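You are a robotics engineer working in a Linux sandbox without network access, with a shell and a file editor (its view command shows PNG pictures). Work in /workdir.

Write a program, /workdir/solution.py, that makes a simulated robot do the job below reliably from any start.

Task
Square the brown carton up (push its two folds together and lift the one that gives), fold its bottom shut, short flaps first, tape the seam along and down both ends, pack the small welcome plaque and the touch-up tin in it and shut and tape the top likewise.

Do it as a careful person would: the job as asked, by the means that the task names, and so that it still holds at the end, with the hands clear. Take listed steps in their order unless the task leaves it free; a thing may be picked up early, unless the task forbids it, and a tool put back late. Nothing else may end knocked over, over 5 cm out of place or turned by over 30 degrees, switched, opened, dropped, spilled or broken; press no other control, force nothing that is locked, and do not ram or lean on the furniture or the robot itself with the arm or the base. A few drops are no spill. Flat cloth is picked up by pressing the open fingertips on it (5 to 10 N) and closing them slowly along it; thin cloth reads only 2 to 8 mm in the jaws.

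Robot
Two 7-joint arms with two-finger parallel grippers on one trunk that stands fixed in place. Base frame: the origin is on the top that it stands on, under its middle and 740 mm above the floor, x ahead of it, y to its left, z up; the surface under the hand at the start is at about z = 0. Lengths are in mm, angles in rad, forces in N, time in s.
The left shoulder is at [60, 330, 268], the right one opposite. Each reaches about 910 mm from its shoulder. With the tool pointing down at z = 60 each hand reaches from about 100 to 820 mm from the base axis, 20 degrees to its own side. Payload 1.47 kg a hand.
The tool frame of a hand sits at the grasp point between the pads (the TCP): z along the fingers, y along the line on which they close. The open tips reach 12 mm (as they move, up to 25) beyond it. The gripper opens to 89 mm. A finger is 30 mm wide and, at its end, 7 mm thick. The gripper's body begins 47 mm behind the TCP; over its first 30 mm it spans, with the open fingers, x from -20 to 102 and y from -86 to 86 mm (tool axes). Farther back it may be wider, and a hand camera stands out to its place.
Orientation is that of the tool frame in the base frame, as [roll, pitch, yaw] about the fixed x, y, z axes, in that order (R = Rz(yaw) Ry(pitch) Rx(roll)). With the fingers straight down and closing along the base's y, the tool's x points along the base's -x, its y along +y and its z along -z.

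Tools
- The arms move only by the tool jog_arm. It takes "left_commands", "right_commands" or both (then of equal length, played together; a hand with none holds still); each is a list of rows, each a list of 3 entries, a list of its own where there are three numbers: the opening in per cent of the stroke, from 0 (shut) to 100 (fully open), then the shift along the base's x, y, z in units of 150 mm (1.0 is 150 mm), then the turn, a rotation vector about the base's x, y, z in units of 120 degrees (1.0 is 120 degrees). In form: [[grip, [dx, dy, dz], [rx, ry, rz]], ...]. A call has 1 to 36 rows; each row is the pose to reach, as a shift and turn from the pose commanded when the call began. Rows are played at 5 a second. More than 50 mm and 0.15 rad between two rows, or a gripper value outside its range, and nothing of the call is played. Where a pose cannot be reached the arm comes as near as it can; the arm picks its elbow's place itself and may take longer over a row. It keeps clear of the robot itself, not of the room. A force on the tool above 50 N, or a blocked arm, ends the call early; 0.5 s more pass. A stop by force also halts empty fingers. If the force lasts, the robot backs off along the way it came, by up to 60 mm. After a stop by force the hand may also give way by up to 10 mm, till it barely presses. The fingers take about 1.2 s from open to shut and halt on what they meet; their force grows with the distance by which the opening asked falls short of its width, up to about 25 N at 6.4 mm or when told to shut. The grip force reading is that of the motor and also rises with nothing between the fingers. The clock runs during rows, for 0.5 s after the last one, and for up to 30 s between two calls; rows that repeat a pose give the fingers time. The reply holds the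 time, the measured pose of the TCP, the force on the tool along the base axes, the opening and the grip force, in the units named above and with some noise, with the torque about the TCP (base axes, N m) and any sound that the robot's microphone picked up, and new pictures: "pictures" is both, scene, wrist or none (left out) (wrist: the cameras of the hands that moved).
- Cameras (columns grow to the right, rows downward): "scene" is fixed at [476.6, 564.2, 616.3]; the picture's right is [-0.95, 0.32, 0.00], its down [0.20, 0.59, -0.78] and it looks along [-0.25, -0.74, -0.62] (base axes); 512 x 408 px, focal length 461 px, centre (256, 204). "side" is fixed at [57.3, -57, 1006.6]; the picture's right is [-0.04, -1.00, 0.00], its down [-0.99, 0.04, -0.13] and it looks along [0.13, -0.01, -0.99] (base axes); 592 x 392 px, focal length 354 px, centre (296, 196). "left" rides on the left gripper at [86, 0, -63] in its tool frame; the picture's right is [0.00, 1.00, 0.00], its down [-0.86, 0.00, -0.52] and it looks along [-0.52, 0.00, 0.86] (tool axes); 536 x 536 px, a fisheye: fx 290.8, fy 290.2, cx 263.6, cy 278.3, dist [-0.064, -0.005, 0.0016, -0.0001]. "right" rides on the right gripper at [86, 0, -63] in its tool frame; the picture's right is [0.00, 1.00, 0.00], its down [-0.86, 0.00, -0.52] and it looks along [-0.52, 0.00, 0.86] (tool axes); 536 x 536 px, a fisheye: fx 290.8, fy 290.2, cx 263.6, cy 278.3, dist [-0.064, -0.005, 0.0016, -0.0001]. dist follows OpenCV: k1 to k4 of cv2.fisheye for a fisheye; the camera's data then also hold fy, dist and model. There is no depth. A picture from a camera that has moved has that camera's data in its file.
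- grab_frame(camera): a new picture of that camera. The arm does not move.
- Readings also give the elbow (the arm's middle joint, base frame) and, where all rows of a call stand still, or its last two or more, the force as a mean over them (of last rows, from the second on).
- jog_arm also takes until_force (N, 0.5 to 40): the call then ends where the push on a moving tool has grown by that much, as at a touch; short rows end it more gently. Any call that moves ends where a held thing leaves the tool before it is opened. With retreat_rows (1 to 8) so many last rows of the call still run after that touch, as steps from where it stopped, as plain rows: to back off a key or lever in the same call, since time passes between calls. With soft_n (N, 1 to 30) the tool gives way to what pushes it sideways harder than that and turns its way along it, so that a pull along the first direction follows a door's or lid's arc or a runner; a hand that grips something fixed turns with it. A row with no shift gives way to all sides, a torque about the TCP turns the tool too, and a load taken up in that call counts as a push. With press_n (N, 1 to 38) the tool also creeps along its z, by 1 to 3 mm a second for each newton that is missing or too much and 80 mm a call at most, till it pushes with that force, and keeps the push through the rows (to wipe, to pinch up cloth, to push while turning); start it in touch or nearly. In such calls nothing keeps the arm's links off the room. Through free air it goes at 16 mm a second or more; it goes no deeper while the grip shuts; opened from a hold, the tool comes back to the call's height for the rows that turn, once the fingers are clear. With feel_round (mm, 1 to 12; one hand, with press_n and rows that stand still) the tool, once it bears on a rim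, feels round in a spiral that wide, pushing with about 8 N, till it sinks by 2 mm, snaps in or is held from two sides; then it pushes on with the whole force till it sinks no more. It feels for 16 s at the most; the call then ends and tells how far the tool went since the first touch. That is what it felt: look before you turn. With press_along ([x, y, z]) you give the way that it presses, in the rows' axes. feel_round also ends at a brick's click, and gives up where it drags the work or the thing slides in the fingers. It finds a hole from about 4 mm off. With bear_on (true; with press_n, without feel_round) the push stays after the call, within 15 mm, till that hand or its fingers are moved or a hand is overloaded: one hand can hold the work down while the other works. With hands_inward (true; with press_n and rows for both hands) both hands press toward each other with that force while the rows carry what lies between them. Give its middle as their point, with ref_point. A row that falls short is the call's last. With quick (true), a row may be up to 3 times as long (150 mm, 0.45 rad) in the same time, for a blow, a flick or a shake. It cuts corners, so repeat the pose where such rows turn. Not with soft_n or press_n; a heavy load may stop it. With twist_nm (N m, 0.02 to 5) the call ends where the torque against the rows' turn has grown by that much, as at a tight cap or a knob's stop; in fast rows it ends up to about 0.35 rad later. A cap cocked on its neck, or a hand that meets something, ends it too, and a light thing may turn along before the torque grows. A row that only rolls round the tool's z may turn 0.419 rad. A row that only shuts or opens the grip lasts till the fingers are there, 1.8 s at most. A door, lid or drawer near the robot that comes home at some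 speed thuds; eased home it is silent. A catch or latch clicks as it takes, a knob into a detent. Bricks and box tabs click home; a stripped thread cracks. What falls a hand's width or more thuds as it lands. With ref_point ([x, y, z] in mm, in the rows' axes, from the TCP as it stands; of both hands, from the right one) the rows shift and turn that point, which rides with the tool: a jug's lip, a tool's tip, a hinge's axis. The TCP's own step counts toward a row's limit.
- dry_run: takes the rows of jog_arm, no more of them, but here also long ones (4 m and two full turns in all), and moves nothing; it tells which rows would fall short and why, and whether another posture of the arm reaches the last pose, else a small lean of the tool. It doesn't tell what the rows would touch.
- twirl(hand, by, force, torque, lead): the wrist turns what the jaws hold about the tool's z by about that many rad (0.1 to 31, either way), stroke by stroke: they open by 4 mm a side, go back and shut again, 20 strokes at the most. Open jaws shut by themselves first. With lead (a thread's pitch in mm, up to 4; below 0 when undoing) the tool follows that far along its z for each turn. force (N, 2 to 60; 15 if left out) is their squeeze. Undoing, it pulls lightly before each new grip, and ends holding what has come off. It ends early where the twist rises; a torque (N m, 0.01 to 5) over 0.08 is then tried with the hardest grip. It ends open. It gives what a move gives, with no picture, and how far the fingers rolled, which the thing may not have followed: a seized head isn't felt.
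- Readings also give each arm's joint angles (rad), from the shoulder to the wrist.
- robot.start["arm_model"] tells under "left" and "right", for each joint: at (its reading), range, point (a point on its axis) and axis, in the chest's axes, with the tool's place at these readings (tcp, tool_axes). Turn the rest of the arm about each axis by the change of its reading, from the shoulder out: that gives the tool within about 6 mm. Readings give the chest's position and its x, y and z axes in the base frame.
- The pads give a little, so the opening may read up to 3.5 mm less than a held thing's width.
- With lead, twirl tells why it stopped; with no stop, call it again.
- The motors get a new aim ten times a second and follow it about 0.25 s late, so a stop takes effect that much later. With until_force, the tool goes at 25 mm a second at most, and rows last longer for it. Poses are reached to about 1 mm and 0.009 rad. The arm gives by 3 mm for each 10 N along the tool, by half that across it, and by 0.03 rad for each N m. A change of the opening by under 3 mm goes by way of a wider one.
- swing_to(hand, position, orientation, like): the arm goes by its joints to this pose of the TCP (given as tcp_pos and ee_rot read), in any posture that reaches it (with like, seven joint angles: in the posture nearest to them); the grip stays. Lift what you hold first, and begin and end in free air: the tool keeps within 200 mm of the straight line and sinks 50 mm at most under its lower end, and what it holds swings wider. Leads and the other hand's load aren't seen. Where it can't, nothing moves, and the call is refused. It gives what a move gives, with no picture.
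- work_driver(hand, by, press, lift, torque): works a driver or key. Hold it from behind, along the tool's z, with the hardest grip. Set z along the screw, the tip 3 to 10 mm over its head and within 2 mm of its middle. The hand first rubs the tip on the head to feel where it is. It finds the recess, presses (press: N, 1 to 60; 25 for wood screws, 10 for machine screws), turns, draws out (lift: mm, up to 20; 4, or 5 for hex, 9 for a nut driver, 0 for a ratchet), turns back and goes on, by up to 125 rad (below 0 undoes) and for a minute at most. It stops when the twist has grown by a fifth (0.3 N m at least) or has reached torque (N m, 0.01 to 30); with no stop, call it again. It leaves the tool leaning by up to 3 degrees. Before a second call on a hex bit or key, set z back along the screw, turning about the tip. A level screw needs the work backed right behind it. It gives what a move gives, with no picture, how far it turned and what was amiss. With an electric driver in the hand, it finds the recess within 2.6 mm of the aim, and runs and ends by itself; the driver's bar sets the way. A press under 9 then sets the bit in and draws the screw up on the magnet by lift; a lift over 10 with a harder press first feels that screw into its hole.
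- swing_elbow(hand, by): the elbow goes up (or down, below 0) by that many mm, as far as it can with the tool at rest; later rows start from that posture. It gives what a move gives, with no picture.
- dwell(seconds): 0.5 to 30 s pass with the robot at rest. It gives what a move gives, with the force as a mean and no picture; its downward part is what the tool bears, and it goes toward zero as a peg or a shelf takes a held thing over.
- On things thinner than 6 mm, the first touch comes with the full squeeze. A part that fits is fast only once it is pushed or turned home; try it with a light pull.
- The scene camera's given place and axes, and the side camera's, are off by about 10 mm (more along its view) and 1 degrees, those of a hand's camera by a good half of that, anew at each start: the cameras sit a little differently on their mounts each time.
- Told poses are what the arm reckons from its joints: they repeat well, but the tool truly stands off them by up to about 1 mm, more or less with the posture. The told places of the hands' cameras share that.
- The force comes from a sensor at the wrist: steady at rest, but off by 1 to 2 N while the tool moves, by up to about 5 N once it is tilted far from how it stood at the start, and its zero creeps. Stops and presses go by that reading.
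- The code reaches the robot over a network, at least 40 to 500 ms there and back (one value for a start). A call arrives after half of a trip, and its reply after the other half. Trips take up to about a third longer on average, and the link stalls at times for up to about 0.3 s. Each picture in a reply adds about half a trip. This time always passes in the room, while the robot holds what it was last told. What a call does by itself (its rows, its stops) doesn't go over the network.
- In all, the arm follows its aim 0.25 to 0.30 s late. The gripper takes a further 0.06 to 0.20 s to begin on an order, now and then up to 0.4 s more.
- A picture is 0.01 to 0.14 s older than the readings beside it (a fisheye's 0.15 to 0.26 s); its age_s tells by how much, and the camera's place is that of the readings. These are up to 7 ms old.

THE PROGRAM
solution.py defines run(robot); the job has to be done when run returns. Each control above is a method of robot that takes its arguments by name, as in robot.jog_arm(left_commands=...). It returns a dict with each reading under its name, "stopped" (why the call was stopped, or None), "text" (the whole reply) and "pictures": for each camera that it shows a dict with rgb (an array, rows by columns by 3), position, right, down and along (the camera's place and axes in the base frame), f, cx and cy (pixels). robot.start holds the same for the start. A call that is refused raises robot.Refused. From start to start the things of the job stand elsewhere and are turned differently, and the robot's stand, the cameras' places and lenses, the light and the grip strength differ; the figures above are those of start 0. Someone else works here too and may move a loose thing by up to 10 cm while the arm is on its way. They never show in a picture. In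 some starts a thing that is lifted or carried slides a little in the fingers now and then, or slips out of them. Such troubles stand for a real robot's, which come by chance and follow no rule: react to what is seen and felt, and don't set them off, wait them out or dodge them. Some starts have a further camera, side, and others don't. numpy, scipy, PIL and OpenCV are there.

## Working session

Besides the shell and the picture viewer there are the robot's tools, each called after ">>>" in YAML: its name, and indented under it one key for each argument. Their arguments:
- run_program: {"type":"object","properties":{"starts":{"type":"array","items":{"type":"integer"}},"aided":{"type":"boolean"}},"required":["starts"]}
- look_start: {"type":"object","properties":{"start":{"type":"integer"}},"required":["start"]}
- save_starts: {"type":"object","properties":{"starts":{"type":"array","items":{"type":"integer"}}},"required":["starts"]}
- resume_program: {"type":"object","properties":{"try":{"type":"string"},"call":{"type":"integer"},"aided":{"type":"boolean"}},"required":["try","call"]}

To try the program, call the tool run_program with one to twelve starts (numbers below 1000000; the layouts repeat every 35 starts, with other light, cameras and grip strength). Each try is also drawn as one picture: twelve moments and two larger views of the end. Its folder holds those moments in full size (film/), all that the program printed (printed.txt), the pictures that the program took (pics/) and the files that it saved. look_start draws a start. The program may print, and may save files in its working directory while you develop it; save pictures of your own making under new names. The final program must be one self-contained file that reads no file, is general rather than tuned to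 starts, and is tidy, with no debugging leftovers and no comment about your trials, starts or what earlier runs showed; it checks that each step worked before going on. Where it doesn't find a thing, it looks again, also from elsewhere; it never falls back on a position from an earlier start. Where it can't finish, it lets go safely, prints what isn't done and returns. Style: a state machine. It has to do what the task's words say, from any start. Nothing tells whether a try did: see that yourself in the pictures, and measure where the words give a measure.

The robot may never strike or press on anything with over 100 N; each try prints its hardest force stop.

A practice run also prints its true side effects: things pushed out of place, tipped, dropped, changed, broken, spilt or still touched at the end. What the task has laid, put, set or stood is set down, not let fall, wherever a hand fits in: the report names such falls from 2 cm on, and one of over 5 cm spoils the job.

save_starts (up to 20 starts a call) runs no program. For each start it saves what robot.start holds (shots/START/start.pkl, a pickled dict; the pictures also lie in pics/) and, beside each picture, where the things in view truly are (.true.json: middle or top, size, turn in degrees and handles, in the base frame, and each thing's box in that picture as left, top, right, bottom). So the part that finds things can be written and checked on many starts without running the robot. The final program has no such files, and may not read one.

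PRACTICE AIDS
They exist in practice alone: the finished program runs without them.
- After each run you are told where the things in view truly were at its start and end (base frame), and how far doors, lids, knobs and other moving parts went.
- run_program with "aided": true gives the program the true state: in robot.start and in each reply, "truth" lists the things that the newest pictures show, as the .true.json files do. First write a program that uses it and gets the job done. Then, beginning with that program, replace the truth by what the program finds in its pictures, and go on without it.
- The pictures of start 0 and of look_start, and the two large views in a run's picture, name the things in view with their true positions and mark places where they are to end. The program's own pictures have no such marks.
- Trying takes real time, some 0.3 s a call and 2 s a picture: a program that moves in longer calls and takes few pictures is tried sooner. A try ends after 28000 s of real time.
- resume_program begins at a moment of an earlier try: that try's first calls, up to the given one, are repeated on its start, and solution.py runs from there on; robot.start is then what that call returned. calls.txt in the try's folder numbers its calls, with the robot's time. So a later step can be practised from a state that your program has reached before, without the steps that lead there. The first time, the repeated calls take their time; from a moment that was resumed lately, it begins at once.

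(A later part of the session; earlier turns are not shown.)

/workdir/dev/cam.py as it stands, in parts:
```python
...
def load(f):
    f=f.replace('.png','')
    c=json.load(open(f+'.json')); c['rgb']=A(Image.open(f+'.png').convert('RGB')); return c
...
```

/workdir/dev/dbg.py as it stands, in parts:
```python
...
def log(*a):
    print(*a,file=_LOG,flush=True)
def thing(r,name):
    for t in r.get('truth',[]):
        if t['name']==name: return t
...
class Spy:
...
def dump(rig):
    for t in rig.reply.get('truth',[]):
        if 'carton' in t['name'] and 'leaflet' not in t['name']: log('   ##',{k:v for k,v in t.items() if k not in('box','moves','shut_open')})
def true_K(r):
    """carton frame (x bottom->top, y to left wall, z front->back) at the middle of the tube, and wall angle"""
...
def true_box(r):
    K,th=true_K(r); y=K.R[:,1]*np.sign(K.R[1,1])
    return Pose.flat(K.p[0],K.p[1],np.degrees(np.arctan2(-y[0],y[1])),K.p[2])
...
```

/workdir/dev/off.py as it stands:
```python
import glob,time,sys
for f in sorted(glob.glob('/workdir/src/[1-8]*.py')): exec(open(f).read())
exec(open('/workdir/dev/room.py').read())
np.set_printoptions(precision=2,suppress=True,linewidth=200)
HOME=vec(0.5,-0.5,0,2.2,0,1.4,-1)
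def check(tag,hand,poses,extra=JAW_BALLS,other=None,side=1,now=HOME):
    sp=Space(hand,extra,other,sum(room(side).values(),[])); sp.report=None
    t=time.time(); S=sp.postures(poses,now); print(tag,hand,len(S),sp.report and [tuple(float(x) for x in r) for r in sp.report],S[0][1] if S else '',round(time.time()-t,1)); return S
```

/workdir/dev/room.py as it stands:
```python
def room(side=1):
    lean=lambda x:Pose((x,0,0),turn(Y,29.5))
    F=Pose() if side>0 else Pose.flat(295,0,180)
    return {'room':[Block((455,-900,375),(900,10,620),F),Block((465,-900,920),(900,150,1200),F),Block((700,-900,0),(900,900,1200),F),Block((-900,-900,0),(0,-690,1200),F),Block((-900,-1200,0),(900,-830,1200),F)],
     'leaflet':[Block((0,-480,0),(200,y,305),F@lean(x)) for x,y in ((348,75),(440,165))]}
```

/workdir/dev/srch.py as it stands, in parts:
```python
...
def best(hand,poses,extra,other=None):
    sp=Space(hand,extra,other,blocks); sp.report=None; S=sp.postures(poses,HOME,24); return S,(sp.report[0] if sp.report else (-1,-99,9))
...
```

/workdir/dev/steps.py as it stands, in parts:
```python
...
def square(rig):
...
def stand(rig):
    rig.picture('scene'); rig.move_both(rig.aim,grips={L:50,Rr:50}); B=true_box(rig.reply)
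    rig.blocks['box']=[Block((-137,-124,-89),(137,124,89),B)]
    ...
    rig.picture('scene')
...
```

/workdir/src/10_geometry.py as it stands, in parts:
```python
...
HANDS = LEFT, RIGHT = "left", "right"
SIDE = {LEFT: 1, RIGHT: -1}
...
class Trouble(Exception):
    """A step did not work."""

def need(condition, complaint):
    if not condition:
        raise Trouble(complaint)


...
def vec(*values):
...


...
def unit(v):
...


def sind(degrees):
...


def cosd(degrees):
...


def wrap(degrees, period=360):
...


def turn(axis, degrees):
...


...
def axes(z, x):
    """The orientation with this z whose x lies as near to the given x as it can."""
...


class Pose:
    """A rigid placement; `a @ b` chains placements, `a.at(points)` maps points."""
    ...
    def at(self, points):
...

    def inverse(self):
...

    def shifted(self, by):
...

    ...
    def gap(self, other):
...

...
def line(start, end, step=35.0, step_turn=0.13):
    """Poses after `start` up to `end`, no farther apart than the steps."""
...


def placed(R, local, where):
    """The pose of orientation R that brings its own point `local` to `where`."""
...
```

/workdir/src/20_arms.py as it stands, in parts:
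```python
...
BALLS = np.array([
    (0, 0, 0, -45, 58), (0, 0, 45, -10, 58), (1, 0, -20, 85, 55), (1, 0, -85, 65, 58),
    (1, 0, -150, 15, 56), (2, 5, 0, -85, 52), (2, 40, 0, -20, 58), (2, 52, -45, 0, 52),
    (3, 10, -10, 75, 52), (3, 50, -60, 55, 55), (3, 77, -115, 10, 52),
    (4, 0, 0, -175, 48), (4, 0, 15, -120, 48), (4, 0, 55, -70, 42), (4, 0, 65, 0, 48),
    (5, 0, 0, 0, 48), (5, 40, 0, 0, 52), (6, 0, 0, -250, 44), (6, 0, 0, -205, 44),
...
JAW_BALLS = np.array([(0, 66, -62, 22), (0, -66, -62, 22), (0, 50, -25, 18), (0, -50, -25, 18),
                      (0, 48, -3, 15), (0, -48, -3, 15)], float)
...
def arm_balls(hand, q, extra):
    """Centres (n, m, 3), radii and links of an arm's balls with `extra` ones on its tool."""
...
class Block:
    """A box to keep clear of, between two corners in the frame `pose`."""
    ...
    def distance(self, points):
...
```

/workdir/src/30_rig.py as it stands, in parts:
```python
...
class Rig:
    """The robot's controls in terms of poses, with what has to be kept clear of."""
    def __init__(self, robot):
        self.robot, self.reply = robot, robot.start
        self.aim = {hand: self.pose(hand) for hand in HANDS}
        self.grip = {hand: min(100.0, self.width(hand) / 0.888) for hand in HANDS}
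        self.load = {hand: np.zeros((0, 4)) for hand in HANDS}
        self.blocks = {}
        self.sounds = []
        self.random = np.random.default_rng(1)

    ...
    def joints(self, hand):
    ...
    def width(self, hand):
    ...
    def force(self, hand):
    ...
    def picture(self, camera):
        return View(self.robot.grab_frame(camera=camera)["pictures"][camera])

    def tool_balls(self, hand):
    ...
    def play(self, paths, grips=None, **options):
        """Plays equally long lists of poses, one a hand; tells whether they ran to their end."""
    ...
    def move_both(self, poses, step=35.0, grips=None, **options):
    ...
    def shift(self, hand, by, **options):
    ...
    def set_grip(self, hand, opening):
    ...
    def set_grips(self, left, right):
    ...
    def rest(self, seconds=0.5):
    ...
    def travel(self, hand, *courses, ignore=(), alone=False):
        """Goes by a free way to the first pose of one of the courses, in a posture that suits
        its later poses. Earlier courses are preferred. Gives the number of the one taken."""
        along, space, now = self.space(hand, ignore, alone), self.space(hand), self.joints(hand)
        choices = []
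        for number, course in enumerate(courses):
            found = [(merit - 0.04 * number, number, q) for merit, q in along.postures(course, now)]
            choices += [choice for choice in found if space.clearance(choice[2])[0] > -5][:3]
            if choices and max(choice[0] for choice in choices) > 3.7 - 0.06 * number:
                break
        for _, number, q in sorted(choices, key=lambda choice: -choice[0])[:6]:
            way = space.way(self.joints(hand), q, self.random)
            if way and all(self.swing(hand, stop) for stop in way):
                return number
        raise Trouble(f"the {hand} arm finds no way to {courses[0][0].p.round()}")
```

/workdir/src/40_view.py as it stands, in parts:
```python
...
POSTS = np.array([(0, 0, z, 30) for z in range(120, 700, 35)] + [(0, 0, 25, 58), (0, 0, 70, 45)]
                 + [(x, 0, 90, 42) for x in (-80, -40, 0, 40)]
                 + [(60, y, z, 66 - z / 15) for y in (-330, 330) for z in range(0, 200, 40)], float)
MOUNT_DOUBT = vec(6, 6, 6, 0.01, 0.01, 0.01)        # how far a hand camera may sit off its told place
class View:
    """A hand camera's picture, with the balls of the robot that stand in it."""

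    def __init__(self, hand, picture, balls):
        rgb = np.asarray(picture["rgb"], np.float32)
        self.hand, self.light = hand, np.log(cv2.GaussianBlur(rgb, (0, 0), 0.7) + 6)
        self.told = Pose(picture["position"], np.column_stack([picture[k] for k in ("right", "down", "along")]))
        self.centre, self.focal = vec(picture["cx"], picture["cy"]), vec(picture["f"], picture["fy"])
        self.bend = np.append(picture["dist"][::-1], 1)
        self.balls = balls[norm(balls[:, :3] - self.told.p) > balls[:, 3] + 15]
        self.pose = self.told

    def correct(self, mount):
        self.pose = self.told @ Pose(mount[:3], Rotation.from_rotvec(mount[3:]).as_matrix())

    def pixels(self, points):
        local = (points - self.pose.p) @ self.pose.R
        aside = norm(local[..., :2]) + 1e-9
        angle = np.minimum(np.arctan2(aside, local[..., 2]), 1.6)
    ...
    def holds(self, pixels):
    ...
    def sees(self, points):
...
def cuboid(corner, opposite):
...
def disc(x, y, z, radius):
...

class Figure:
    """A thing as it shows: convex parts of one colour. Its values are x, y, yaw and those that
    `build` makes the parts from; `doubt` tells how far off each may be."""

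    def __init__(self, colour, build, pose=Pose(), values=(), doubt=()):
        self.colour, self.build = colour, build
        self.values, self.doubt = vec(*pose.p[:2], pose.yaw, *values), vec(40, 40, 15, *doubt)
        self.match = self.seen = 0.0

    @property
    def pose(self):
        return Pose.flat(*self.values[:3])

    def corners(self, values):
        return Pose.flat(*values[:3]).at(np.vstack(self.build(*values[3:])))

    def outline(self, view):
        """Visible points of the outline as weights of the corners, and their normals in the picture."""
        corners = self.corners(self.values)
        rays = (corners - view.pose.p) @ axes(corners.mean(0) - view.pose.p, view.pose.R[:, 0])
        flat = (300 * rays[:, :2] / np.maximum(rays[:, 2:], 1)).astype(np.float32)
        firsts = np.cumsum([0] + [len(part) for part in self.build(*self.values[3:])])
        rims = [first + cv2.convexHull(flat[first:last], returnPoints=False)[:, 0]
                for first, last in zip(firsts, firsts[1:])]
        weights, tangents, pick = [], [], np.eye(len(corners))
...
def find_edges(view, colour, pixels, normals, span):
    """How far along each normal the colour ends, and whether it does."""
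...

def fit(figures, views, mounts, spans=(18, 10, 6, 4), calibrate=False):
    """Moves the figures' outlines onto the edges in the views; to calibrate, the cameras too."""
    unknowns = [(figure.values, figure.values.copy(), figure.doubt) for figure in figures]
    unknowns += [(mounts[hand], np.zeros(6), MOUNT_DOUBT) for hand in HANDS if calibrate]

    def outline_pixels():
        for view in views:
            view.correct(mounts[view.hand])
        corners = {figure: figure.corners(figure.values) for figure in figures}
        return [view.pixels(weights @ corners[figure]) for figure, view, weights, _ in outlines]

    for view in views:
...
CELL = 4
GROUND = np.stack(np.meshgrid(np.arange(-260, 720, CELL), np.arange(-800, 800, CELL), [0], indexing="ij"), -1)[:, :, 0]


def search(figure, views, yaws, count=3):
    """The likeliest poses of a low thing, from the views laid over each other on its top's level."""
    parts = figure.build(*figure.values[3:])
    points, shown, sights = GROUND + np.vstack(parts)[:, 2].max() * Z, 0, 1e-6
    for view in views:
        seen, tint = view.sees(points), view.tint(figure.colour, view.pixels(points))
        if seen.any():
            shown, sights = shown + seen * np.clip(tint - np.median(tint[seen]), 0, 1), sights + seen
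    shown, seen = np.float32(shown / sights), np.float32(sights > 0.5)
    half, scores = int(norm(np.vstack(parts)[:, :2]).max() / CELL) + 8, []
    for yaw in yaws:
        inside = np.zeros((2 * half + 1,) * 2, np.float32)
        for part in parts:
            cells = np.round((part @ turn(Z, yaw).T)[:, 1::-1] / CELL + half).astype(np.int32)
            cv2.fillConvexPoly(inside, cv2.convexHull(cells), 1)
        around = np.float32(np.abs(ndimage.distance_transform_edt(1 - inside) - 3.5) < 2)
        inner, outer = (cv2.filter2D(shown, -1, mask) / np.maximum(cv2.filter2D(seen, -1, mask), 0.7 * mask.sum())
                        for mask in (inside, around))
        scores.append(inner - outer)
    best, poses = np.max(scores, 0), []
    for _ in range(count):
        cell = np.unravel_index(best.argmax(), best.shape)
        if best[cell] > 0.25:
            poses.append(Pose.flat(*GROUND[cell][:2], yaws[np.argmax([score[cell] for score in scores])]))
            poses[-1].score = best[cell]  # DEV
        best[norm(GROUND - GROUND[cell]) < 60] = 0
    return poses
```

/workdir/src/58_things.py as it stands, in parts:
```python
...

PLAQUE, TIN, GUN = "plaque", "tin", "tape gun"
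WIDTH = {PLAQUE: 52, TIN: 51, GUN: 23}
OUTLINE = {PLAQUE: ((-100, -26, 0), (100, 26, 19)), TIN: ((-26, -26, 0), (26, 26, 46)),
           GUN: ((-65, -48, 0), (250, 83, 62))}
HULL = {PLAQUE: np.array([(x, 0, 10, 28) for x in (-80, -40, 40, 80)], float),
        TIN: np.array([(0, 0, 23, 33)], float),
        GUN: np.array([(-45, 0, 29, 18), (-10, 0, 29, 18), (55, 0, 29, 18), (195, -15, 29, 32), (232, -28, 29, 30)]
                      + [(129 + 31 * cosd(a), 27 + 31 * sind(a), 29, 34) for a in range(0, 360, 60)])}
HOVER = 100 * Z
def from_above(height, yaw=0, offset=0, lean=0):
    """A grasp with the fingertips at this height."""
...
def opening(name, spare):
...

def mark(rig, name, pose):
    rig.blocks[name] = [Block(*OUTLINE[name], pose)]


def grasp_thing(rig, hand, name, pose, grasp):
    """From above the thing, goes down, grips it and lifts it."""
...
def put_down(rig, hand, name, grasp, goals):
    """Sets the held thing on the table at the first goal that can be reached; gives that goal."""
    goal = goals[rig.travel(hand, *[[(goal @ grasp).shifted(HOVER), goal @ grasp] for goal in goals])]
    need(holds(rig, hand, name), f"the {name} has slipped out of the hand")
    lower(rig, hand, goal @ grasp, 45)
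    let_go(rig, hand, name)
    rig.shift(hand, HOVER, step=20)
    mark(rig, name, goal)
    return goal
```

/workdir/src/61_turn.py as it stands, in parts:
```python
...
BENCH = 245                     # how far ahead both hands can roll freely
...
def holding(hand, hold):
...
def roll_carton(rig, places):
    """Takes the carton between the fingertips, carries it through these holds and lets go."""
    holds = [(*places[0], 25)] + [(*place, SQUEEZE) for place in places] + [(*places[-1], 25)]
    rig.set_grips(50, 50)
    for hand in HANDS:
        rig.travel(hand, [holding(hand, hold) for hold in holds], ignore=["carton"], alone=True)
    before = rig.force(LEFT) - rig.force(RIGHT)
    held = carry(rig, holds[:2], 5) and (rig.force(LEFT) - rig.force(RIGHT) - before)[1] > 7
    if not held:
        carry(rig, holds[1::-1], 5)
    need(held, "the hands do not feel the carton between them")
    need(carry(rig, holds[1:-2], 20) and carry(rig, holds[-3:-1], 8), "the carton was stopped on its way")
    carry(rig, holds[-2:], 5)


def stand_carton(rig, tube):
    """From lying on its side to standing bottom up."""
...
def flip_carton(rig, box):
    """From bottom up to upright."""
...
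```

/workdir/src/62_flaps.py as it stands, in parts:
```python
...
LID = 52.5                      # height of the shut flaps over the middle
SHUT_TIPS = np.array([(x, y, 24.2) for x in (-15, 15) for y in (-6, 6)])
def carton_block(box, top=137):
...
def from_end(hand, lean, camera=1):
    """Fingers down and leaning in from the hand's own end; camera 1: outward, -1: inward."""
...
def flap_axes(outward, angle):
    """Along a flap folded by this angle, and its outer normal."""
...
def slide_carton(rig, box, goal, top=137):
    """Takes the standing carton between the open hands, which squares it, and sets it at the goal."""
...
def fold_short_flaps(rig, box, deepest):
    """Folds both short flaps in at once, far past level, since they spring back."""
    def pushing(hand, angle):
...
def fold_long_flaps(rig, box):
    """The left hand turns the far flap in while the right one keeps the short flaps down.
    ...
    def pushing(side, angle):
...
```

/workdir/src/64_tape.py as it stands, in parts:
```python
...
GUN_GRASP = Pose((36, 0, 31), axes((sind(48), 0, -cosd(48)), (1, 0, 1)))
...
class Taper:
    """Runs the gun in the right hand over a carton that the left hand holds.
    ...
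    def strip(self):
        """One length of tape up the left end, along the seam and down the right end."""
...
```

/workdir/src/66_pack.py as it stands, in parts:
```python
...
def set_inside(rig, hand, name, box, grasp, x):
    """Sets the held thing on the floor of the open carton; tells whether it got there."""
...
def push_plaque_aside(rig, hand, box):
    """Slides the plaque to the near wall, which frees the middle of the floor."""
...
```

View /tmp/a.png

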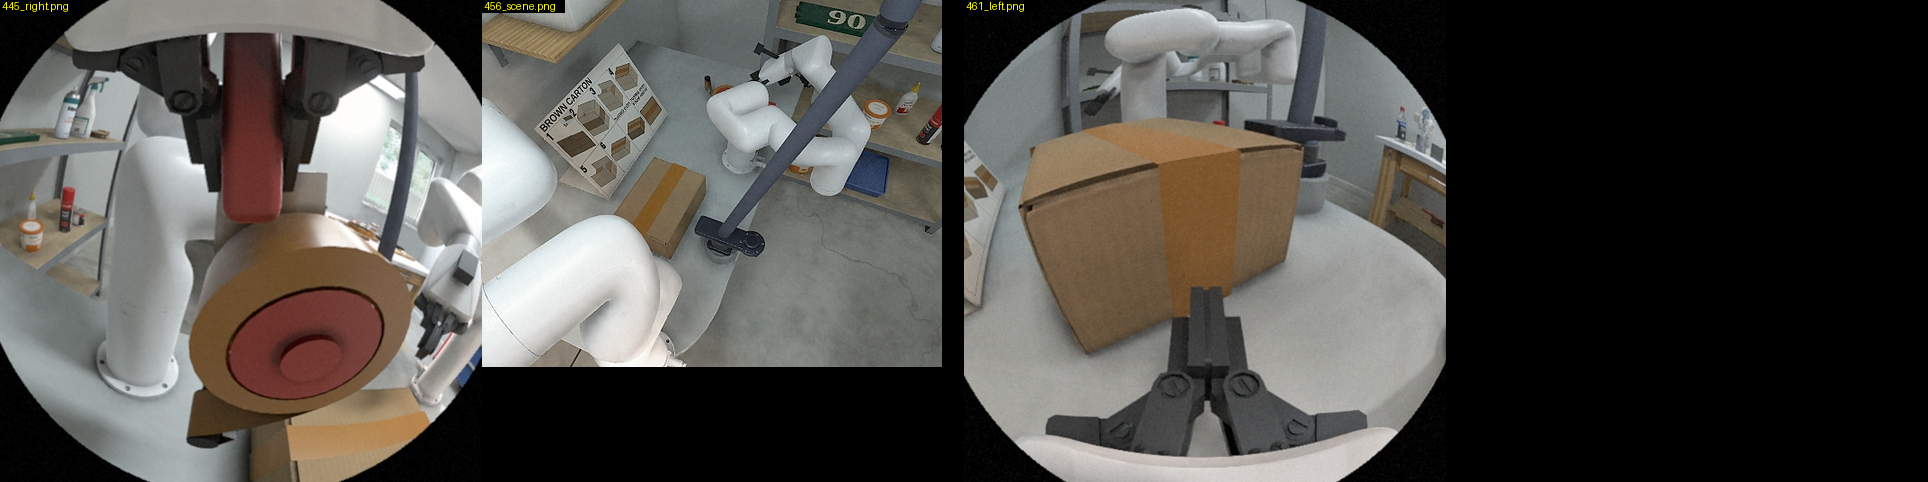

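```bash
cd /workdir && python3 - <<'E'
import re
def sub(f,a,b,n=1):
    s=open(f).read(); assert a in s,(f,a); open(f,'w').write(s.replace(a,b) if n==0 else s.replace(a,b,n))
f='src/40_view.py'
sub(f,'''    def __init__(self, hand, picture, balls):''','''    def __init__(self, picture, mount, balls):''')
sub(f,'self.hand, self.light = hand, np','self.mount, self.light = mount, np')
sub(f,'''        self.pose = self.told

    def correct(self, mount):
        self.pose = self.told @ Pose(mount[:3], Rotation.from_rotvec(mount[3:]).as_matrix())

    def pixels(self, points):
        local = (points - self.pose.p) @ self.pose.R
''','''
    @property
    def pose(self):
        return self.told @ Pose(self.mount[:3], Rotation.from_rotvec(self.mount[3:]).as_matrix())

    def pixels(self, points):
        local = self.pose.inverse().at(points)
''')
sub(f,'''def fit(figures, views, mounts, spans=(18, 10, 6, 4), calibrate=False):
    """Moves the figures' outlines onto the edges in the views; to calibrate, the cameras too."""''','''def fit(figures, views, spans=(18, 10, 6, 4), mounts=()):
    """Moves the figures' outlines onto the edges in the views, correcting these camera mounts too."""''')
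sub(f,'[(mounts[hand], np.zeros(6), MOUNT_DOUBT) for hand in HANDS if calibrate]','[(mount, np.zeros(6), MOUNT_DOUBT) for mount in mounts]')
sub(f,'''        for view in views:
            view.correct(mounts[view.hand])
''','')
sub(f,'''    for view in views:
        view.correct(mounts[view.hand])
''','')
sub(f,'np.arange(-260, 720, CELL), np.arange(-800, 800, CELL)','np.arange(-360, 700, CELL), np.arange(-780, 780, CELL)')
sub(f,'np.float32(shown / sights), np.float32(sights > 0.5)','np.float32(shown / (sights + 0.5)), np.float32(sights > 0)')
sub(f,'''    points, shown, sights = GROUND + np.vstack(parts)[:, 2].max() * Z, 0, 1e-6
''','''    points = GROUND + np.vstack(parts)[:, 2].max() * Z
    shown = sights = np.zeros(points.shape[:2])
''')
sub(f,'def search(figure, views, yaws, count=3):','def search(figure, views, yaws, taken, count=5):')
sub(f,'''    best, poses = np.max(scores, 0), []
''','''    best, poses = np.max(scores, 0), []
    for block in taken:
        best[block.distance(GROUND) < 15] = 0
''')
sub(f,'best[cell] > 0.25','best[cell] > 0.12')
f='src/30_rig.py'
sub(f,'''        return View(self.robot.grab_frame(camera=camera)["pictures"][camera])
''','''        balls = [POSTS]
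        for hand in HANDS:
            centres, radii, _ = arm_balls(hand, self.joints(hand), self.tool_balls(hand))
            balls.append(np.delete(np.column_stack([centres[0], radii]), [len(BALLS) - 2, len(BALLS) - 1], 0))
        return View(self.robot.grab_frame(camera=camera)["pictures"][camera], self.mounts[camera], np.vstack(balls))

    def look(self, *hands):
        self.rest()
        return [self.picture(hand) for hand in hands]

    def look_from(self, poses):
        self.travel_both({hand: [pose] for hand, pose in poses.items()})
        return self.look(*poses)
''')
sub(f,'''        self.blocks = {}
''','''        self.mounts = {hand: np.zeros(6) for hand in HANDS}
        self.blocks = {}
''')
s=open(f).read().rstrip('\n')+'''

    def travel_both(self, courses, ignore=()):
        """Each hand goes to the first pose of its course; one that finds no way lets the other go first."""
        def go(hand):
            self.travel(hand, courses[hand], ignore=ignore, alone=True)

        first, *second = courses
        try:
            go(first)
        except NoWay:
            second.append(first)
        for hand in second:
            go(hand)


'''
s=s.replace('raise Trouble(f"the {hand} arm finds no way','raise NoWay(f"the {hand} arm finds no way')
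s=s.replace('''        choices = []
        for number, course''','''        if len(courses[0]) == 1 and np.all(np.array(self.aim[hand].gap(courses[0][0])) < (12, 0.05)):
            return 0
        choices = []
        for number, course''')
open(f,'w').write(s)
sub('src/10_geometry.py','''def need(''','''class NoWay(Trouble):
    """An arm cannot get somewhere."""


def need(''')
sub('src/61_turn.py','''    for hand in HANDS:
        rig.travel(hand, [holding(hand, hold) for hold in holds], ignore=["carton"], alone=True)
''','''    rig.travel_both({hand: [holding(hand, hold) for hold in holds] for hand in HANDS}, [CARTON])
''')
f='src/62_flaps.py'
sub(f,'''    for hand in HANDS:
        rig.travel(hand, [poses[hand] for poses in course], ignore=["carton"], alone=True)
''','''    rig.travel_both({hand: [poses[hand] for poses in course] for hand in HANDS}, [CARTON])
''')
sub(f,'''    for hand in HANDS:
        course = [pushing(hand, angle) for angle in (-25, 60, deepest)]
        rig.travel(hand, [course[0].shifted(50 * Z)] + course, ignore=["carton"], alone=True)
''','''    rig.travel_both({hand: [pushing(hand, -25).shifted(50 * Z)] + [pushing(hand, angle) for angle in (-25, 60, deepest)]
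                     for hand in HANDS}, [CARTON])
''')
for f in ('62_flaps','64_tape','66_pack'): sub(f'src/{f}.py','"carton"','CARTON',0)
sub('src/58_things.py','''PLAQUE, TIN, GUN = "plaque", "tin", "tape gun"\n''','')
E
cat > src/45_figures.py <<'E'
# ---------------------------------------------------------------- how the things look
# Each colour is scaled so that the thing stands out from the table by about 1.

CARTON, PLAQUE, TIN, GUN = "carton", "plaque", "tin", "tape gun"
BROWN, RED, GREEN, DARK_GREEN = vec(2, 0, -2), vec(1.1, -1.6, 0.5), vec(-2.2, 3, -1.1), vec(-1.5, 2, -1)
ORANGE, GREY = vec(1, 1.5, -2.5), vec(1, 1, 1) / 3


def flat_parts():
    """The flat carton about the middle of the wall it lies on; the fold at y = -290 gives."""
    return [np.vstack([cuboid((-135, 117, 0), (135, 117, 7)), cuboid((-137, -288, 4.5), (137, -288, 12))])]


def plaque_parts(floor=0):
    return [cuboid((-93, -25, floor + 3), (93, 25, floor + 19))]


def tin_parts(floor=0):
    """The dab of paint on the lid."""
    return [disc(0, 0, floor + 46, 9.2)]


def gun_parts():
    """The handle and the reel's hub."""
    return [cuboid((-58, -9.5, 14), (65, 9, 42)), disc(129.5, 26.3, 52.7, 36.6)]


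def tube_parts(angle):
    """The opened carton lying on its side, its end walls risen by this angle."""
    return [np.vstack([cuboid((-136, -124, 0), (136, 124, 0)) + (0, 85 * cosd(angle), 0),
                       cuboid((-136, -124, 0), (136, 124, 0)) + (0, -85 * cosd(angle), 7 + 170 * sind(angle))])]


def box_figure(box, short, long):
    """The standing carton with its upper flaps folded by about these angles."""
    def parts(*angles):
        built = [cuboid((-88.5, -123.5, 1), (88.5, 123.5, box.p[2] + 49))]
        for angle, hinge, half in zip(angles, ((0, 122, 46.5), (0, -122, 46.5), (87, 0, 50.5), (-87, 0, 50.5)),
                                      (83, 83, 119, 119)):
            outward = unit(hinge * vec(1, 1, 0))
            along, normal = flap_axes(outward, angle)
            built.append(hinge + box.p[2] * Z + cuboid((0, -half, -1.5), (86, half, 1.5))
                         @ np.array([along, np.cross(Z, outward), normal]))
        return built

    return Figure(BROWN, parts, box, (short, short, long, long), [4] * 4)


LOOKS = {CARTON: (BROWN, flat_parts, range(-90, 90, 5)), GUN: (RED, gun_parts, range(0, 360, 8)),
         PLAQUE: (DARK_GREEN, plaque_parts, range(0, 180, 8)), TIN: (GREEN, tin_parts, [0])}


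def shows(figure, least=12):
    return figure.seen >= least and figure.match > 0.65


def recognise(name, pose, views):
    """The thing's figure fitted near this pose, or None."""
    figure = Figure(*LOOKS[name][:2], pose)
    fit([figure], views)
    return figure if shows(figure, 8 if name == TIN else 25) else None


def find(name, views, taken):
    """The thing's figure wherever it lies on the table outside the blocks, or None."""
    colour, parts, yaws = LOOKS[name]
    for pose in search(Figure(GREEN if name == PLAQUE else colour, parts), views, yaws, taken):
        figure = recognise(name, pose, views)
        if figure and name == CARTON:
            turned = figure.pose @ Pose.flat(0, -170, 180)
            if slot_depth(turned, views) > slot_depth(figure.pose, views):
                figure = recognise(name, turned, views)
        if figure:
            return figure
    return None


def excess(colour, points, beside, views):
    """For each point, how much more of the colour it has than the places beside it; nan if unseen."""
    total = count = 0
    for view in views:
        trio = points + np.multiply.outer((0, 1, -1), beside)[:, None]
        seen, (here, *others) = view.sees(trio).all(0), view.tint(colour, view.pixels(trio))
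        total, count = total + seen * (here - np.mean(others, 0)), count + seen
    return np.where(count, total / np.maximum(count, 1), np.nan)


def slot_depth(flat, views):
    """How dark the slots between the upper flaps are where this pose has them."""
    slots = vec(-120, -100, -80, -60, 60, 80, 100, 120)[:, None] * X
    return max(np.nansum(excess(-GREY, flat.at(slots + (0, y, 12)), 12 * flat.R[:, 1], views))
               for y in range(-55, -44, 2))


def tape_share(box, views, ys, zs):
    """The share of these places round the carton's seam that is seen to bear tape."""
    places = box.at([(x, y, z) for x in (-9, 9) for y in ys for z in zs])
    tint = excess(ORANGE, places, 48 * box.R[:, 0], views)
    return (tint > 0.3).sum() / max(np.isfinite(tint).sum(), 1)


E
cat > src/60_square.py <<'E'
# ---------------------------------------------------------------- squaring the flat carton
# Written for a carton whose right fold gives; where the left one does, the hands swap roles.

def facing(flat):
    return 1 if cosd(flat.yaw) > 0 else -1


def squaring_place(flat):
    return Pose.flat(218, 20 * facing(flat), 90 - 90 * facing(flat))


def at_folds(flat, stop, lifter):
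    """The poses of both hands, from those of the hand at the firm fold and the one that lifts."""
    if facing(flat) > 0:
        return {LEFT: flat @ stop, RIGHT: flat @ lifter}
    mirror = np.diag([-1, 1, 1])
    return {hand: flat @ Pose(mirror @ pose.p, mirror @ pose.R @ np.diag([1, -1, 1]))
            for hand, pose in ((RIGHT, stop), (LEFT, lifter))}


def paths(pairs):
    return {hand: [pair[hand] for pair in pairs] for hand in HANDS}


def drag_flat(rig, flat, goal, check):
    """Slides the flat carton under the fingertips of both hands."""
    def hands(pose, lift=0):
        return at_folds(pose, placed(turn(Y, 10) @ from_end(LEFT, 15), (15, 0, 24.2), (35, 100, 2 + lift)),
                        placed(turn(Y, 15) @ from_end(RIGHT, 15), (15, 0, 24.2), (40, -100, 7 + lift)))

    rig.set_grips(0, 0)
    rig.travel_both(paths([hands(flat, 80), hands(flat), hands(goal)]), [CARTON])
    check()
    need(rig.move_both(hands(flat, 18)) and rig.move_both(hands(flat), step=5)
         and rig.play(paths([hands(pose) for pose in line(flat, goal, 8, 0.04)])), "the flat carton is stuck")
    rig.move_both(hands(goal, 80))


def square_up(rig, flat, bias, check):
    """Pushes the folds together, lifts the one that gives and bends the creases past square.
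    The lifting finger meets its fold `bias` higher than usual."""
    edge = vec(13, 44.4, 12)

    def stop(lean, height, y=120):
        pose = placed(turn(Y, 10) @ from_end(LEFT, lean), (-15, 0, 24.2), (0, y, 0))
        return pose.shifted((height - pose.at(SHUT_TIPS)[:, 2].min()) * Z)

    def lifter(y, z):
        return placed(turn(X, 20) @ turn(Y, 12) @ axes(-Z, X), edge, (0, y, z))

    def rising(angle):
        diagonal = vec(0, -240 - 170 * cosd(angle), 170 * sind(angle))
        diagonal -= unit(diagonal) * np.interp(angle, (2, 2.5, 12, 20, 30, 45, 90), (0, 15, 14, 8, 4, 1, -3))
        _, y, z = turn(X, -np.interp(angle, (2, 12, 70, 104), (0, 2, 2, -0.5))) @ diagonal
        return at_folds(flat, stop(4 + 0.52 * max(0, angle - 40), stop_level), lifter(121 + y, lifter_level + z))

    def leaning(angle, lift=0):
        return lifter(-122 - 170 * cosd(angle), 170 * sind(angle) + np.interp(angle, (100, 140), (5, 8)) + lift)

    def squeeze():
        return (rig.force(LEFT) - rig.force(RIGHT))[1] / 2

    away = stop(37, 60, 290)
    course = [at_folds(flat, stop(4, 80, 134), lifter(-306, 80)), at_folds(flat, stop(4, 8, 134), lifter(-306, 12)),
              at_folds(flat, stop(4, 1), lifter(-240, 125)), at_folds(flat, stop(37, 1), leaning(100)),
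              at_folds(flat, away, leaning(140))]
    stop_hand, lifting_hand = course[0]
    rig.set_grips(*[100 * (hand == lifting_hand) for hand in HANDS])
    rig.travel_both(paths(course), [CARTON])
    check()
    rig.move_both(course[1], step=20)
    rig.move_both(at_folds(flat, stop(4, -2.5, 134), lifter(-306, 0)), step=3)
    stop_level = rig.pose(stop_hand).at(SHUT_TIPS)[:, 2].min() + 0.7
    lifter_level = rig.pose(lifting_hand).at(edge)[2] + 2.1 + bias
    need(stop_level < 3.5, "a finger came down on the carton")
    rig.move_both(at_folds(flat, stop(4, stop_level, 134), lifter(-306, lifter_level + 6)))
    slack = squeeze()
    rig.move_both(rising(2), step=4)
    for angles, least in (((2.1, 2.2, 2.3, 2.4, 2.5, 3, 3.5, 4, 5, 6), 4), (range(8, 21, 2), 2)):
        need(rig.play(paths([rising(angle) for angle in angles])) and squeeze() - slack > least,
             "a fold has slipped off its finger")
    need(rig.play(paths([rising(angle) for angle in range(23, 105, 3)])), "the carton does not open")
    rig.move_both(at_folds(flat, stop(37, 1, 124), leaning(107, -2)), step=3)
    rig.move_both(at_folds(flat, stop(37, 3, 135), leaning(107, -2)))
    rig.move_both(at_folds(flat, away, leaning(107, -2)))
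    bends = [leaning(angle) for angle in range(107, 138, 3)]
    bends += [leaning(angle, np.interp(angle, (90, 125), (3, 0))) for angle in range(137, 84, -4)]
    rig.play(paths([at_folds(flat, away, pose) for pose in bends]))
    rig.move_both(at_folds(flat, away, bends[-1].shifted((0, -30, 60))))


E
cat > src/80_job.py <<'E'
# ---------------------------------------------------------------- the job

def surroundings(side):
    """What the arms keep out of at this bench: its shelves, walls and rack, and the leaflet's stand.
    side 1: the robot faces the wall; -1: it has the wall behind it."""
    bench = Pose() if side > 0 else Pose.flat(295, 0, 180)
    fixed = [((455, -900, 375), (900, 10, 620)), ((465, -900, 920), (900, 150, 1200)),
             ((700, -900, 0), (900, 900, 1200)), ((-900, -900, 0), (0, -690, 1200)),
             ((-900, -1200, 0), (900, -830, 1200))]
    return ([Block(*corners, bench) for corners in fixed]
            + [Block((0, -480, 0), (200, y, 305), bench @ Pose(x * X, turn(Y, 29.5))) for x, y in ((348, 75), (440, 165))])


def viewpoints(hand):
    """Poses from which a hand looks over the table, the most telling first."""
    side, back, ahead = SIDE[hand], axes((sind(10), 0, -cosd(10)), X), axes(-Z, -X)
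    return [Pose((260, 150 * side, 400), from_end(hand, 22)), Pose((250, 230 * side, 340), back),
            Pose((330, 200 * side, 330), ahead), Pose((250, 460 * side, 330), back),
            Pose((200, 110 * side, 380), back), Pose((330, 400 * side, 330), ahead)]


PARKING = {PLAQUE: Pose.flat(560, 255), TIN: Pose.flat(410, 275)}
TURNS = {PLAQUE: (0, 180), TIN: range(0, 360, 45)}
GRASPS = {PLAQUE: [from_above(4, yaw, offset, lean) for offset in (0, 35, -35, 60, -60) for lean in (0, 20, -20)
                   for yaw in TURNS[PLAQUE]],
          TIN: [from_above(22, yaw, 0, lean) for lean in (0, 20, -20) for yaw in TURNS[TIN]]}
ON_FLAPS = 137                  # height of the carton's middle while it stands on open flaps


class Job:
    """The state machine. Each state looks, acts, checks and gives the next state."""

    ATTEMPTS = 4

    def __init__(self, robot):
        self.rig = Rig(robot)
        self.lying = {}         # where the loose things were last seen
        self.held = {}          # for each hand, what it holds and how
        self.side = self.box = self.gun_home = self.taper = None
        self.end = "bottom"
        self.to_do = ["square the carton up", "fold the bottom shut", "tape the bottom", "pack the plaque",
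                      "pack the tin", "fold the top shut", "tape the top"]
        self.failures = {}

    def run(self):
        state = self.survey
        while state:
            log("STATE", state.__name__)  # DEV
            try:
                state = state()
            except (Trouble, self.rig.robot.Refused) as trouble:
                print(f"{state.__name__} ({self.end}): {trouble}")
                log("TROUBLE", trouble)  # DEV
                self.failures[state, self.end] = self.failed(state) + 1
                self.back_off()
                if self.failed(state) >= self.ATTEMPTS:
                    return self.give_up()
        print("The carton is packed and taped.")

    def failed(self, state):
        return self.failures.get((state, self.end), 0)

    def done(self, task):
        self.to_do = [other for other in self.to_do if other != task]

    def back_off(self):
        """Takes both hands off the work."""
        rig = self.rig
        for hand in HANDS:
            if hand in self.held and not holds(rig, hand, self.held[hand][0]):
                self.lying.pop(self.held.pop(hand)[0], None)
                rig.load[hand] = np.zeros((0, 4))
            if hand not in self.held and 1.5 < rig.width(hand) < 10:
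                rig.set_grip(hand, 20)
            if rig.aim[hand].p[2] < 260:
                rig.shift(hand, 15 * Z - 25 * rig.aim[hand].R[:, 2], step=10)
                rig.shift(hand, min(130, 290 - rig.aim[hand].p[2]) * Z, until_force=15)

    def give_up(self):
        for hand, (name, _) in list(self.held.items()):
            try:
                self.put(hand, [self.gun_home if name == GUN else self.lying[name]])
            except (Trouble, self.rig.robot.Refused) as trouble:
                print(f"The {name} could not be put down: {trouble}")
        print("Not done: " + ", ".join(self.to_do or ["put the tape gun back"]))

    # ------------------------------------------------------------ looking

    def looks(self, first=0):
        """Ever more views, from one viewpoint after another."""
        views = []
        for poses in list(zip(*map(viewpoints, HANDS)))[first:]:
            try:
                views = views + self.rig.look_from({hand: pose for hand, pose in zip(HANDS, poses) if hand not in self.held})
            except NoWay:
                continue
            yield views

    def spot(self, name, views):
        """Looks for a loose thing in these views and notes where it lies."""
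        taken = [block for other in (PLAQUE, GUN) if other != name for block in self.rig.blocks.get(other, [])]
        figure = (name in self.lying and recognise(name, self.lying[name], views)) or find(name, views, taken)
        seen(self.rig, name, figure, views)  # DEV
        if figure:
            self.note(name, figure.pose)
        return figure

    def note(self, name, pose):
        self.lying[name] = pose
        self.rig.blocks[name] = [Block(*OUTLINE[name], pose)]

    def locate(self, name):
        need(any(self.spot(name, views) for views in self.looks()), f"the {name} is not to be seen")
        return self.lying[name]

    def still_there(self, name, *hands):
        figure = recognise(name, self.lying[name], self.rig.look(*hands))
        return figure and self.lying[name].gap(figure.pose)[0] < 8

    def locate_carton(self, figure_at):
        """Fits the opened carton where it is expected, then farther and farther from there."""
        for views in self.looks():
            for offsets in ([(0, 0)], [(x, y) for x in (-70, 0, 70) for y in (-70, 0, 70)]):
                figures = [figure_at(self.box.shifted((x, y, 0))) for x, y in offsets]
                for figure in figures:
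                    fit([figure], views, (30, 18, 10, 6, 4))
                figure = max(figures, key=lambda one: one.match)
                seen(self.rig, "box", figure, views)  # DEV
                if shows(figure, 40):
                    self.box = figure.pose.shifted(self.box.p[2] * Z)
                    self.rig.blocks[CARTON] = [Block(*bounds(figure.build(*figure.values[3:])), figure.pose)]
                    return figure.values[3:], views
        raise Trouble("the carton does not look as it should")

    def locate_box(self, short, long):
        """Finds the standing carton; gives the angles of its short and long flaps, and the views."""
        return self.locate_carton(lambda box: box_figure(box, short, long))

    # ------------------------------------------------------------ handling loose things

    def take(self, hand, name, grasps):
        """Picks a thing up, unless the hand has it already; gives the grasp."""
        rig = self.rig
        if hand in self.held:
            return self.held[hand][1]
        rig.set_grip(hand, opening(name, 25))
        for _ in range(3):
            pose = self.lying.get(name) or self.locate(name)
            grasp = grasps[rig.travel(hand, *[[(pose @ one).shifted(HOVER), pose @ one] for one in grasps], ignore=[name])]
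            if not self.spot(name, rig.look(hand)):
                self.locate(name)
            elif pose.gap(self.lying[name])[0] < 12:
                pose = Pose(self.lying[name].p, pose.R) if name == TIN else self.lying[name]
                grasp_thing(rig, hand, name, pose, grasp)
                self.held[hand] = name, grasp
                return grasp
        raise Trouble(f"the {name} is not where it was seen")

    def put(self, hand, goals):
        name, grasp = self.held[hand]
        self.note(name, put_down(self.rig, hand, name, grasp, goals))
        del self.held[hand]

    def park(self, name):
        self.take(self.packer, name, GRASPS[name])
        self.put(self.packer, [PARKING[name] @ Pose.flat(0, 0, yaw) for yaw in TURNS[name]])

    def pack(self, name, x):
        """Sets a thing into the carton; one that cannot be gripped upright where it lies is moved first."""
        upright = GRASPS[name][:len(TURNS[name])]
        try:
            grasp = self.take(self.packer, name, upright)
        except NoWay:
            self.park(name)
            grasp = self.take(self.packer, name, upright)
        inside = set_inside(self.rig, self.packer, name, self.box, grasp, x)
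        if not inside:
            self.park(name)
        self.held.pop(self.packer, None)
        need(inside, f"the {name} does not get down to the carton's floor")
        self.done(f"pack the {name}")

    @property
    def packer(self):
        return LEFT if self.side > 0 else RIGHT

    # ------------------------------------------------------------ the states

    def survey(self):
        """Finds the things, and from them how the hands' cameras truly sit."""
        rig = self.rig
        rig.blocks = {"room": surroundings(1) + surroundings(-1) + [Block((-900, -900, 0), (900, 900, 60))]}
        rig.set_grips(100, 100)
        for views in self.looks():
            if len(views) < 6:
                continue
            for pose in search(Figure(BROWN, flat_parts), views, LOOKS[CARTON][2], [], 1):
                fit([Figure(BROWN, flat_parts, pose)], views, mounts=rig.mounts.values())
            figures = {name: self.spot(name, views) for name in LOOKS}
            if all(figures.values()):
                fit(figures.values(), views, mounts=rig.mounts.values())
                for name, figure in figures.items():
                    self.note(name, figure.pose)
                    seen(rig, name, figure, views)  # DEV
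                self.side = facing(self.lying[CARTON])
                rig.blocks["room"] = surroundings(self.side)
                return self.clear_bench
        raise Trouble("not to be seen: " + ", ".join(name for name in LOOKS if name not in self.lying))

    def clear_bench(self):
        """Moves the plaque and the tin out of the room that the carton and the hands need."""
        flat = self.lying[CARTON]
        needed = [Block((-160, -330, 0), (160, 165, 50), pose) for pose in (flat, squaring_place(flat))]
        needed.append(Block((110, -450, 0), (370, 450, 50)))
        for name in (PLAQUE, TIN):
            pose = self.lying.get(name) or self.locate(name)
            if any((block.distance(pose.at(HULL[name][:, :3])) < HULL[name][:, 3]).any() for block in needed):
                self.park(name)
        return self.centre_carton

    def centre_carton(self):
        for _ in range(4):
            flat = self.locate(CARTON)
            way, angle = flat.gap(squaring_place(flat))
            if way < 10 and angle < 0.05:
                return self.square_carton
            drag_flat(self.rig, flat, squaring_place(flat), self.check_flat)
            self.note(CARTON, squaring_place(flat))
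        raise Trouble("the flat carton does not follow the hands")

    def check_flat(self):
        need(self.still_there(CARTON, *HANDS), "the carton has been moved")

    def square_carton(self):
        flat = self.lying[CARTON]
        square_up(self.rig, flat, (0, -1.5, 1.5, 0)[self.failed(self.square_carton)], self.check_flat)
        self.box = Pose.flat(*flat.p[:2], wrap(flat.yaw, 180), 89)
        self.rig.blocks[CARTON] = [Block((-137, -160, -89), (137, 160, 89), self.box)]
        return self.stand_bottom_up

    def stand_bottom_up(self):
        (angle,), _ = self.locate_carton(lambda tube: Figure(BROWN, tube_parts, tube, [85], [10]))
        need(abs(angle - 90) < 25, "the carton has not stayed open")
        stand_carton(self.rig, self.box)
        self.done("square the carton up")
        self.expect_box(Pose.flat(BENCH, 0, 0, ON_FLAPS))
        return self.fold_short

    def expect_box(self, box):
        self.box, self.rig.blocks[CARTON] = box, carton_block(box)

    def fold_short(self):
        self.locate_box(0, 0)
        fold_short_flaps(self.rig, self.box, 150 if self.end == "bottom" else 138)
        return self.fold_long

    def fold_long(self):
        self.locate_box(84, 0)
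        fold_long_flaps(self.rig, self.box)
        return self.slide_to_taping

    def slide_to_taping(self):
        self.locate_box(86, 42)
        self.done(f"fold the {self.end} shut")
        goal = Pose.flat(205, -35, -2, self.box.p[2])
        slide_carton(self.rig, self.box, goal, 118)
        self.box = goal
        return self.tack

    def take_gun(self):
        fresh = RIGHT not in self.held and GUN in self.lying
        grasp = self.take(RIGHT, GUN, [GUN_GRASP])
        if fresh:
            self.gun_home = self.lying[GUN]
        return grasp

    def tack(self):
        self.locate_box(86, 42)
        self.taper = Taper(self.rig, self.box, self.take_gun())
        self.taper.tack()
        return self.tape

    def tape(self):
        _, views = self.locate_box(90, 90)
        log("tack share", tape_share(self.box, views, range(-60, -25, 8), [LID]))  # DEV
        self.taper.box, self.taper.grasp = self.box, self.take_gun()
        self.taper.strip()
        return self.return_gun

    def return_gun(self):
        self.take_gun()
        self.put(RIGHT, [self.gun_home])
        return self.inspect_tape

    def inspect_tape(self):
        _, views = self.locate_box(90, 90)
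        shares = [tape_share(self.box, views, range(-115, 116, 10), [LID])]
        shares += [tape_share(self.box, views, [y], LID - np.arange(10, 41, 6)) for y in (124, -124)]
        log("tape shares", shares)  # DEV
        self.done(f"tape the {self.end}")
        return self.slide_to_bench if self.end == "bottom" else None

    def slide_to_bench(self):
        self.locate_box(90, 90)
        goal = Pose.flat(BENCH, 0, 0, ON_FLAPS)
        slide_carton(self.rig, self.box, goal, 60)
        self.box = goal
        return self.turn_upright

    def turn_upright(self):
        self.locate_box(90, 90)
        flip_carton(self.rig, self.box)
        self.expect_box(Pose.flat(BENCH, 0, 0, LID))
        self.end = "top"
        return self.pack_plaque

    def pack_plaque(self):
        self.locate_box(0, 0)
        self.pack(PLAQUE, 0)
        return self.make_room

    def make_room(self):
        push_plaque_aside(self.rig, self.packer, self.box)
        return self.pack_tin

    def pack_tin(self):
        self.locate_box(0, 0)
        self.pack(TIN, 5)
        return self.fold_short


def run(robot):
    Job(robot).run()
E
python3 - <<'E'
def sub(f,a,b,n=1):
    s=open(f).read(); assert a in s,(f,a); open(f,'w').write(s.replace(a,b) if n==0 else s.replace(a,b,n))
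f='/workdir/src/58_things.py'
sub(f,'''           GUN: ((-65, -48, 0), (250, 83, 62))}''','''           GUN: ((-65, -48, 0), (250, 83, 62)), CARTON: ((-137, -290, 0), (137, 120, 14))}''')
sub(f,'''def mark(rig, name, pose):
    rig.blocks[name] = [Block(*OUTLINE[name], pose)]


''','')
sub(f,'''    mark(rig, name, goal)\n''','')
sub('/workdir/src/40_view.py','''class Figure:''','''def bounds(parts):
    return np.vstack(parts).min(0), np.vstack(parts).max(0)


class Figure:''')
E
cat > dev/sub.py <<'E'
def sub(f,a,b,n=1):
    import glob
    f=glob.glob(f'/workdir/src/{f}*')[0] if f[0].isdigit() else f
    s=open(f).read(); assert a in s,(f,a); open(f,'w').write(s.replace(a,b) if n==0 else s.replace(a,b,n))
E
cat > dev/full.py <<'E'
def draw(v,figs):
    im=np.clip(np.exp(v.light)-6,0,255); im=(255*(im/255)**.7).astype(np.uint8).copy()
    for f in figs:
        W,n=f.outline(v); px=v.pixels(W@f.corners(f.values)); o,ok=find_edges(v,f.colour,px,n,4)
        for p,g in zip(px,ok&(abs(o)<2)): cv2.circle(im,tuple(np.round(p).astype(int).tolist()),1,(0,255,0) if g else (255,0,255),-1)
    return im
TRUE={PLAQUE:'small welcome plaque',TIN:'touch-up tin',GUN:'red tape gun'}
def seen(rig,name,f,views):
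    r={'truth':list({t['name']:t for v in views for t in getattr(v,'truth',None) or []}.values())}; e=''
    try:
        if name=='box': T=true_box(r)
        elif name==CARTON: K,_=true_K(r); T=Pose.flat(*K.at((0,85,0))[:2],K.yaw)
        else: t=thing(r,TRUE[name]); T=Pose.flat(*(t['handles'][0] if 'handles' in t else t['centre'])[:2],t['yaw'])
        e=f'err {(f.pose.p-T.p)[:2].round(1)} {0 if name==TIN else wrap(f.pose.yaw-T.yaw,180):.1f}' if f else f'true {T.p}'
    except Exception: pass
    log('SEE',name,*((f.values.round(0),f'match {f.match:.2f}/{f.seen}') if f else ['NONE']),len(views),e)
    cv2.imwrite(f'see_{rig.robot.n:03d}_{name[:4]}.jpg',np.hstack([draw(v,[f] if f else []) for v in views[-2:]])[...,::-1])
_picture=Rig.picture
def picture(s,camera):
    v=_picture(s,camera); v.truth=s.robot.last.get('truth'); p=dict(s.robot.last['pictures'][camera]); p['rgb']=cv2.imencode('.png',np.asarray(p['rgb'],np.uint8))[1]
    pickle.dump((camera,p,v.mount.copy(),v.balls,v.truth,{h:(s.pose(h).p,s.pose(h).R) for h in HANDS}),open(f'view_{s.robot.n:03d}.pkl','wb')); return v
Rig.picture=picture
def run(robot):
    import traceback
    try: Job(Spy(robot)).run()
    except Exception: print(traceback.format_exc()[-900:]); log(traceback.format_exc())
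E
dev/b.sh dev/full.py; df -h /workdir | tail -1; du -sh runs
```

```text
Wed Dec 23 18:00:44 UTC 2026
/dev/vda        252G  1.9G   80G   3% /
305M	runs
```

```bash
cd /workdir && cat > /tmp/p3.py <<'E'
exec(open('/workdir/dev/off.py').read())
import pickle
def balls_of(st):
    B=[POSTS]
    for h,(q,w) in st.items():
        c,r,_=arm_balls(h,q,JAW_BALLS*vec(1,.3+.007*w/.888,1,1)); B.append(np.delete(np.column_stack([c[0],r]),[27,28],0))
    return np.vstack(B)
def seen(rig,name,f,views): print('  ',name,f and (f.values.round(1),round(float(f.match),2),int(f.seen)),end='')
for s in (1,8,10,16,26,30):
    D=pickle.load(open(f'/workdir/runs/046_start{s}/views.pkl','rb')); T=dict(pickle.load(open('/workdir/dev/truth.pkl','rb'))[s]); T.update({t['name']:t for v in D for t in v[3] or []})
    class R: start=pickle.load(open(f'/workdir/shots/{s}/start.pkl','rb'))
    J=Job(R); J.rig.set_grips=lambda *a:0
    V=[View(D[k][1],J.rig.mounts[D[k][0]],balls_of(D[k][2])) for k in (0,1,4,5,6,7)]; J.looks=lambda:[V]; t=time.time()
    _seen=seen; seen=lambda *a:0
    try: J.survey()
    except Trouble as e: print(e)
    print(s,round(time.time()-t),[(n,P.p[:2].round().tolist(),round(P.yaw)) for n,P in J.lying.items()]); print('    ',[((t.get('handles',[t['centre']])[0])[:2],t['yaw']) for t in (T.get(n) for n in ('brown carton','red tape gun','small welcome plaque','touch-up tin')) if t])
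E
python3 /tmp/p3.py
```

```text
1 8 [('carton', [138.0, -57.0], -4), ('tape gun', [66.0, -596.0], 20), ('plaque', [290.0, 177.0], 119), ('tin', [110.0, 174.0], 0)]
     [([138.0, -58.0], -94.0), ([63.0, -598.0], 20.0), ([292.0, 177.0], -61.0), ([110.0, 174.0], 164.0)]
8 9 [('carton', [191.0, -121.0], 5), ('tape gun', [27.0, -531.0], 3), ('plaque', [331.0, 85.0], 171), ('tin', [141.0, 123.0], 0)]
     [([191.0, -122.0], -85.0), ([28.0, -532.0], 3.0), ([333.0, 85.0], 171.0), ([143.0, 122.0], 54.0)]
10 9 [('carton', [174.0, -103.0], -23), ('tape gun', [61.0, -535.0], 5), ('plaque', [279.0, 236.0], 83), ('tin', [133.0, 193.0], 0)]
     [([176.0, -103.0], -113.0), ([63.0, -535.0], 5.0), ([279.0, 236.0], 83.0), ([133.0, 193.0], -12.0)]
16 10 [('carton', [137.0, 75.0], 167), ('tape gun', [26.0, 398.0], 40), ('plaque', [246.0, -168.0], 5), ('tin', [73.0, -167.0], 0)]
     [([136.0, 77.0], 76.0), ([243.0, -167.0], 5.0), ([72.0, -166.0], -110.0)]
26 8 [('carton', [163.0, -37.0], -17), ('tape gun', [59.0, -523.0], -12), ('plaque', [324.0, 337.0], 109), ('tin', [170.0, 209.0], 0)]
     [([162.0, -36.0], -107.0), ([58.0, -522.0], -12.0), ([323.0, 339.0], 109.0), ([169.0, 210.0], 101.0)]
30 9 [('carton', [210.0, -229.0], 2), ('tape gun', [95.0, -613.0], 2), ('plaque', [253.0, 171.0], 163), ('tin', [84.0, 82.0], 0)]
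     [([210.0, -229.0], -88.0), ([95.0, -611.0], 2.0), ([252.0, 171.0], -17.0), ([85.0, 82.0], 21.0)]
```

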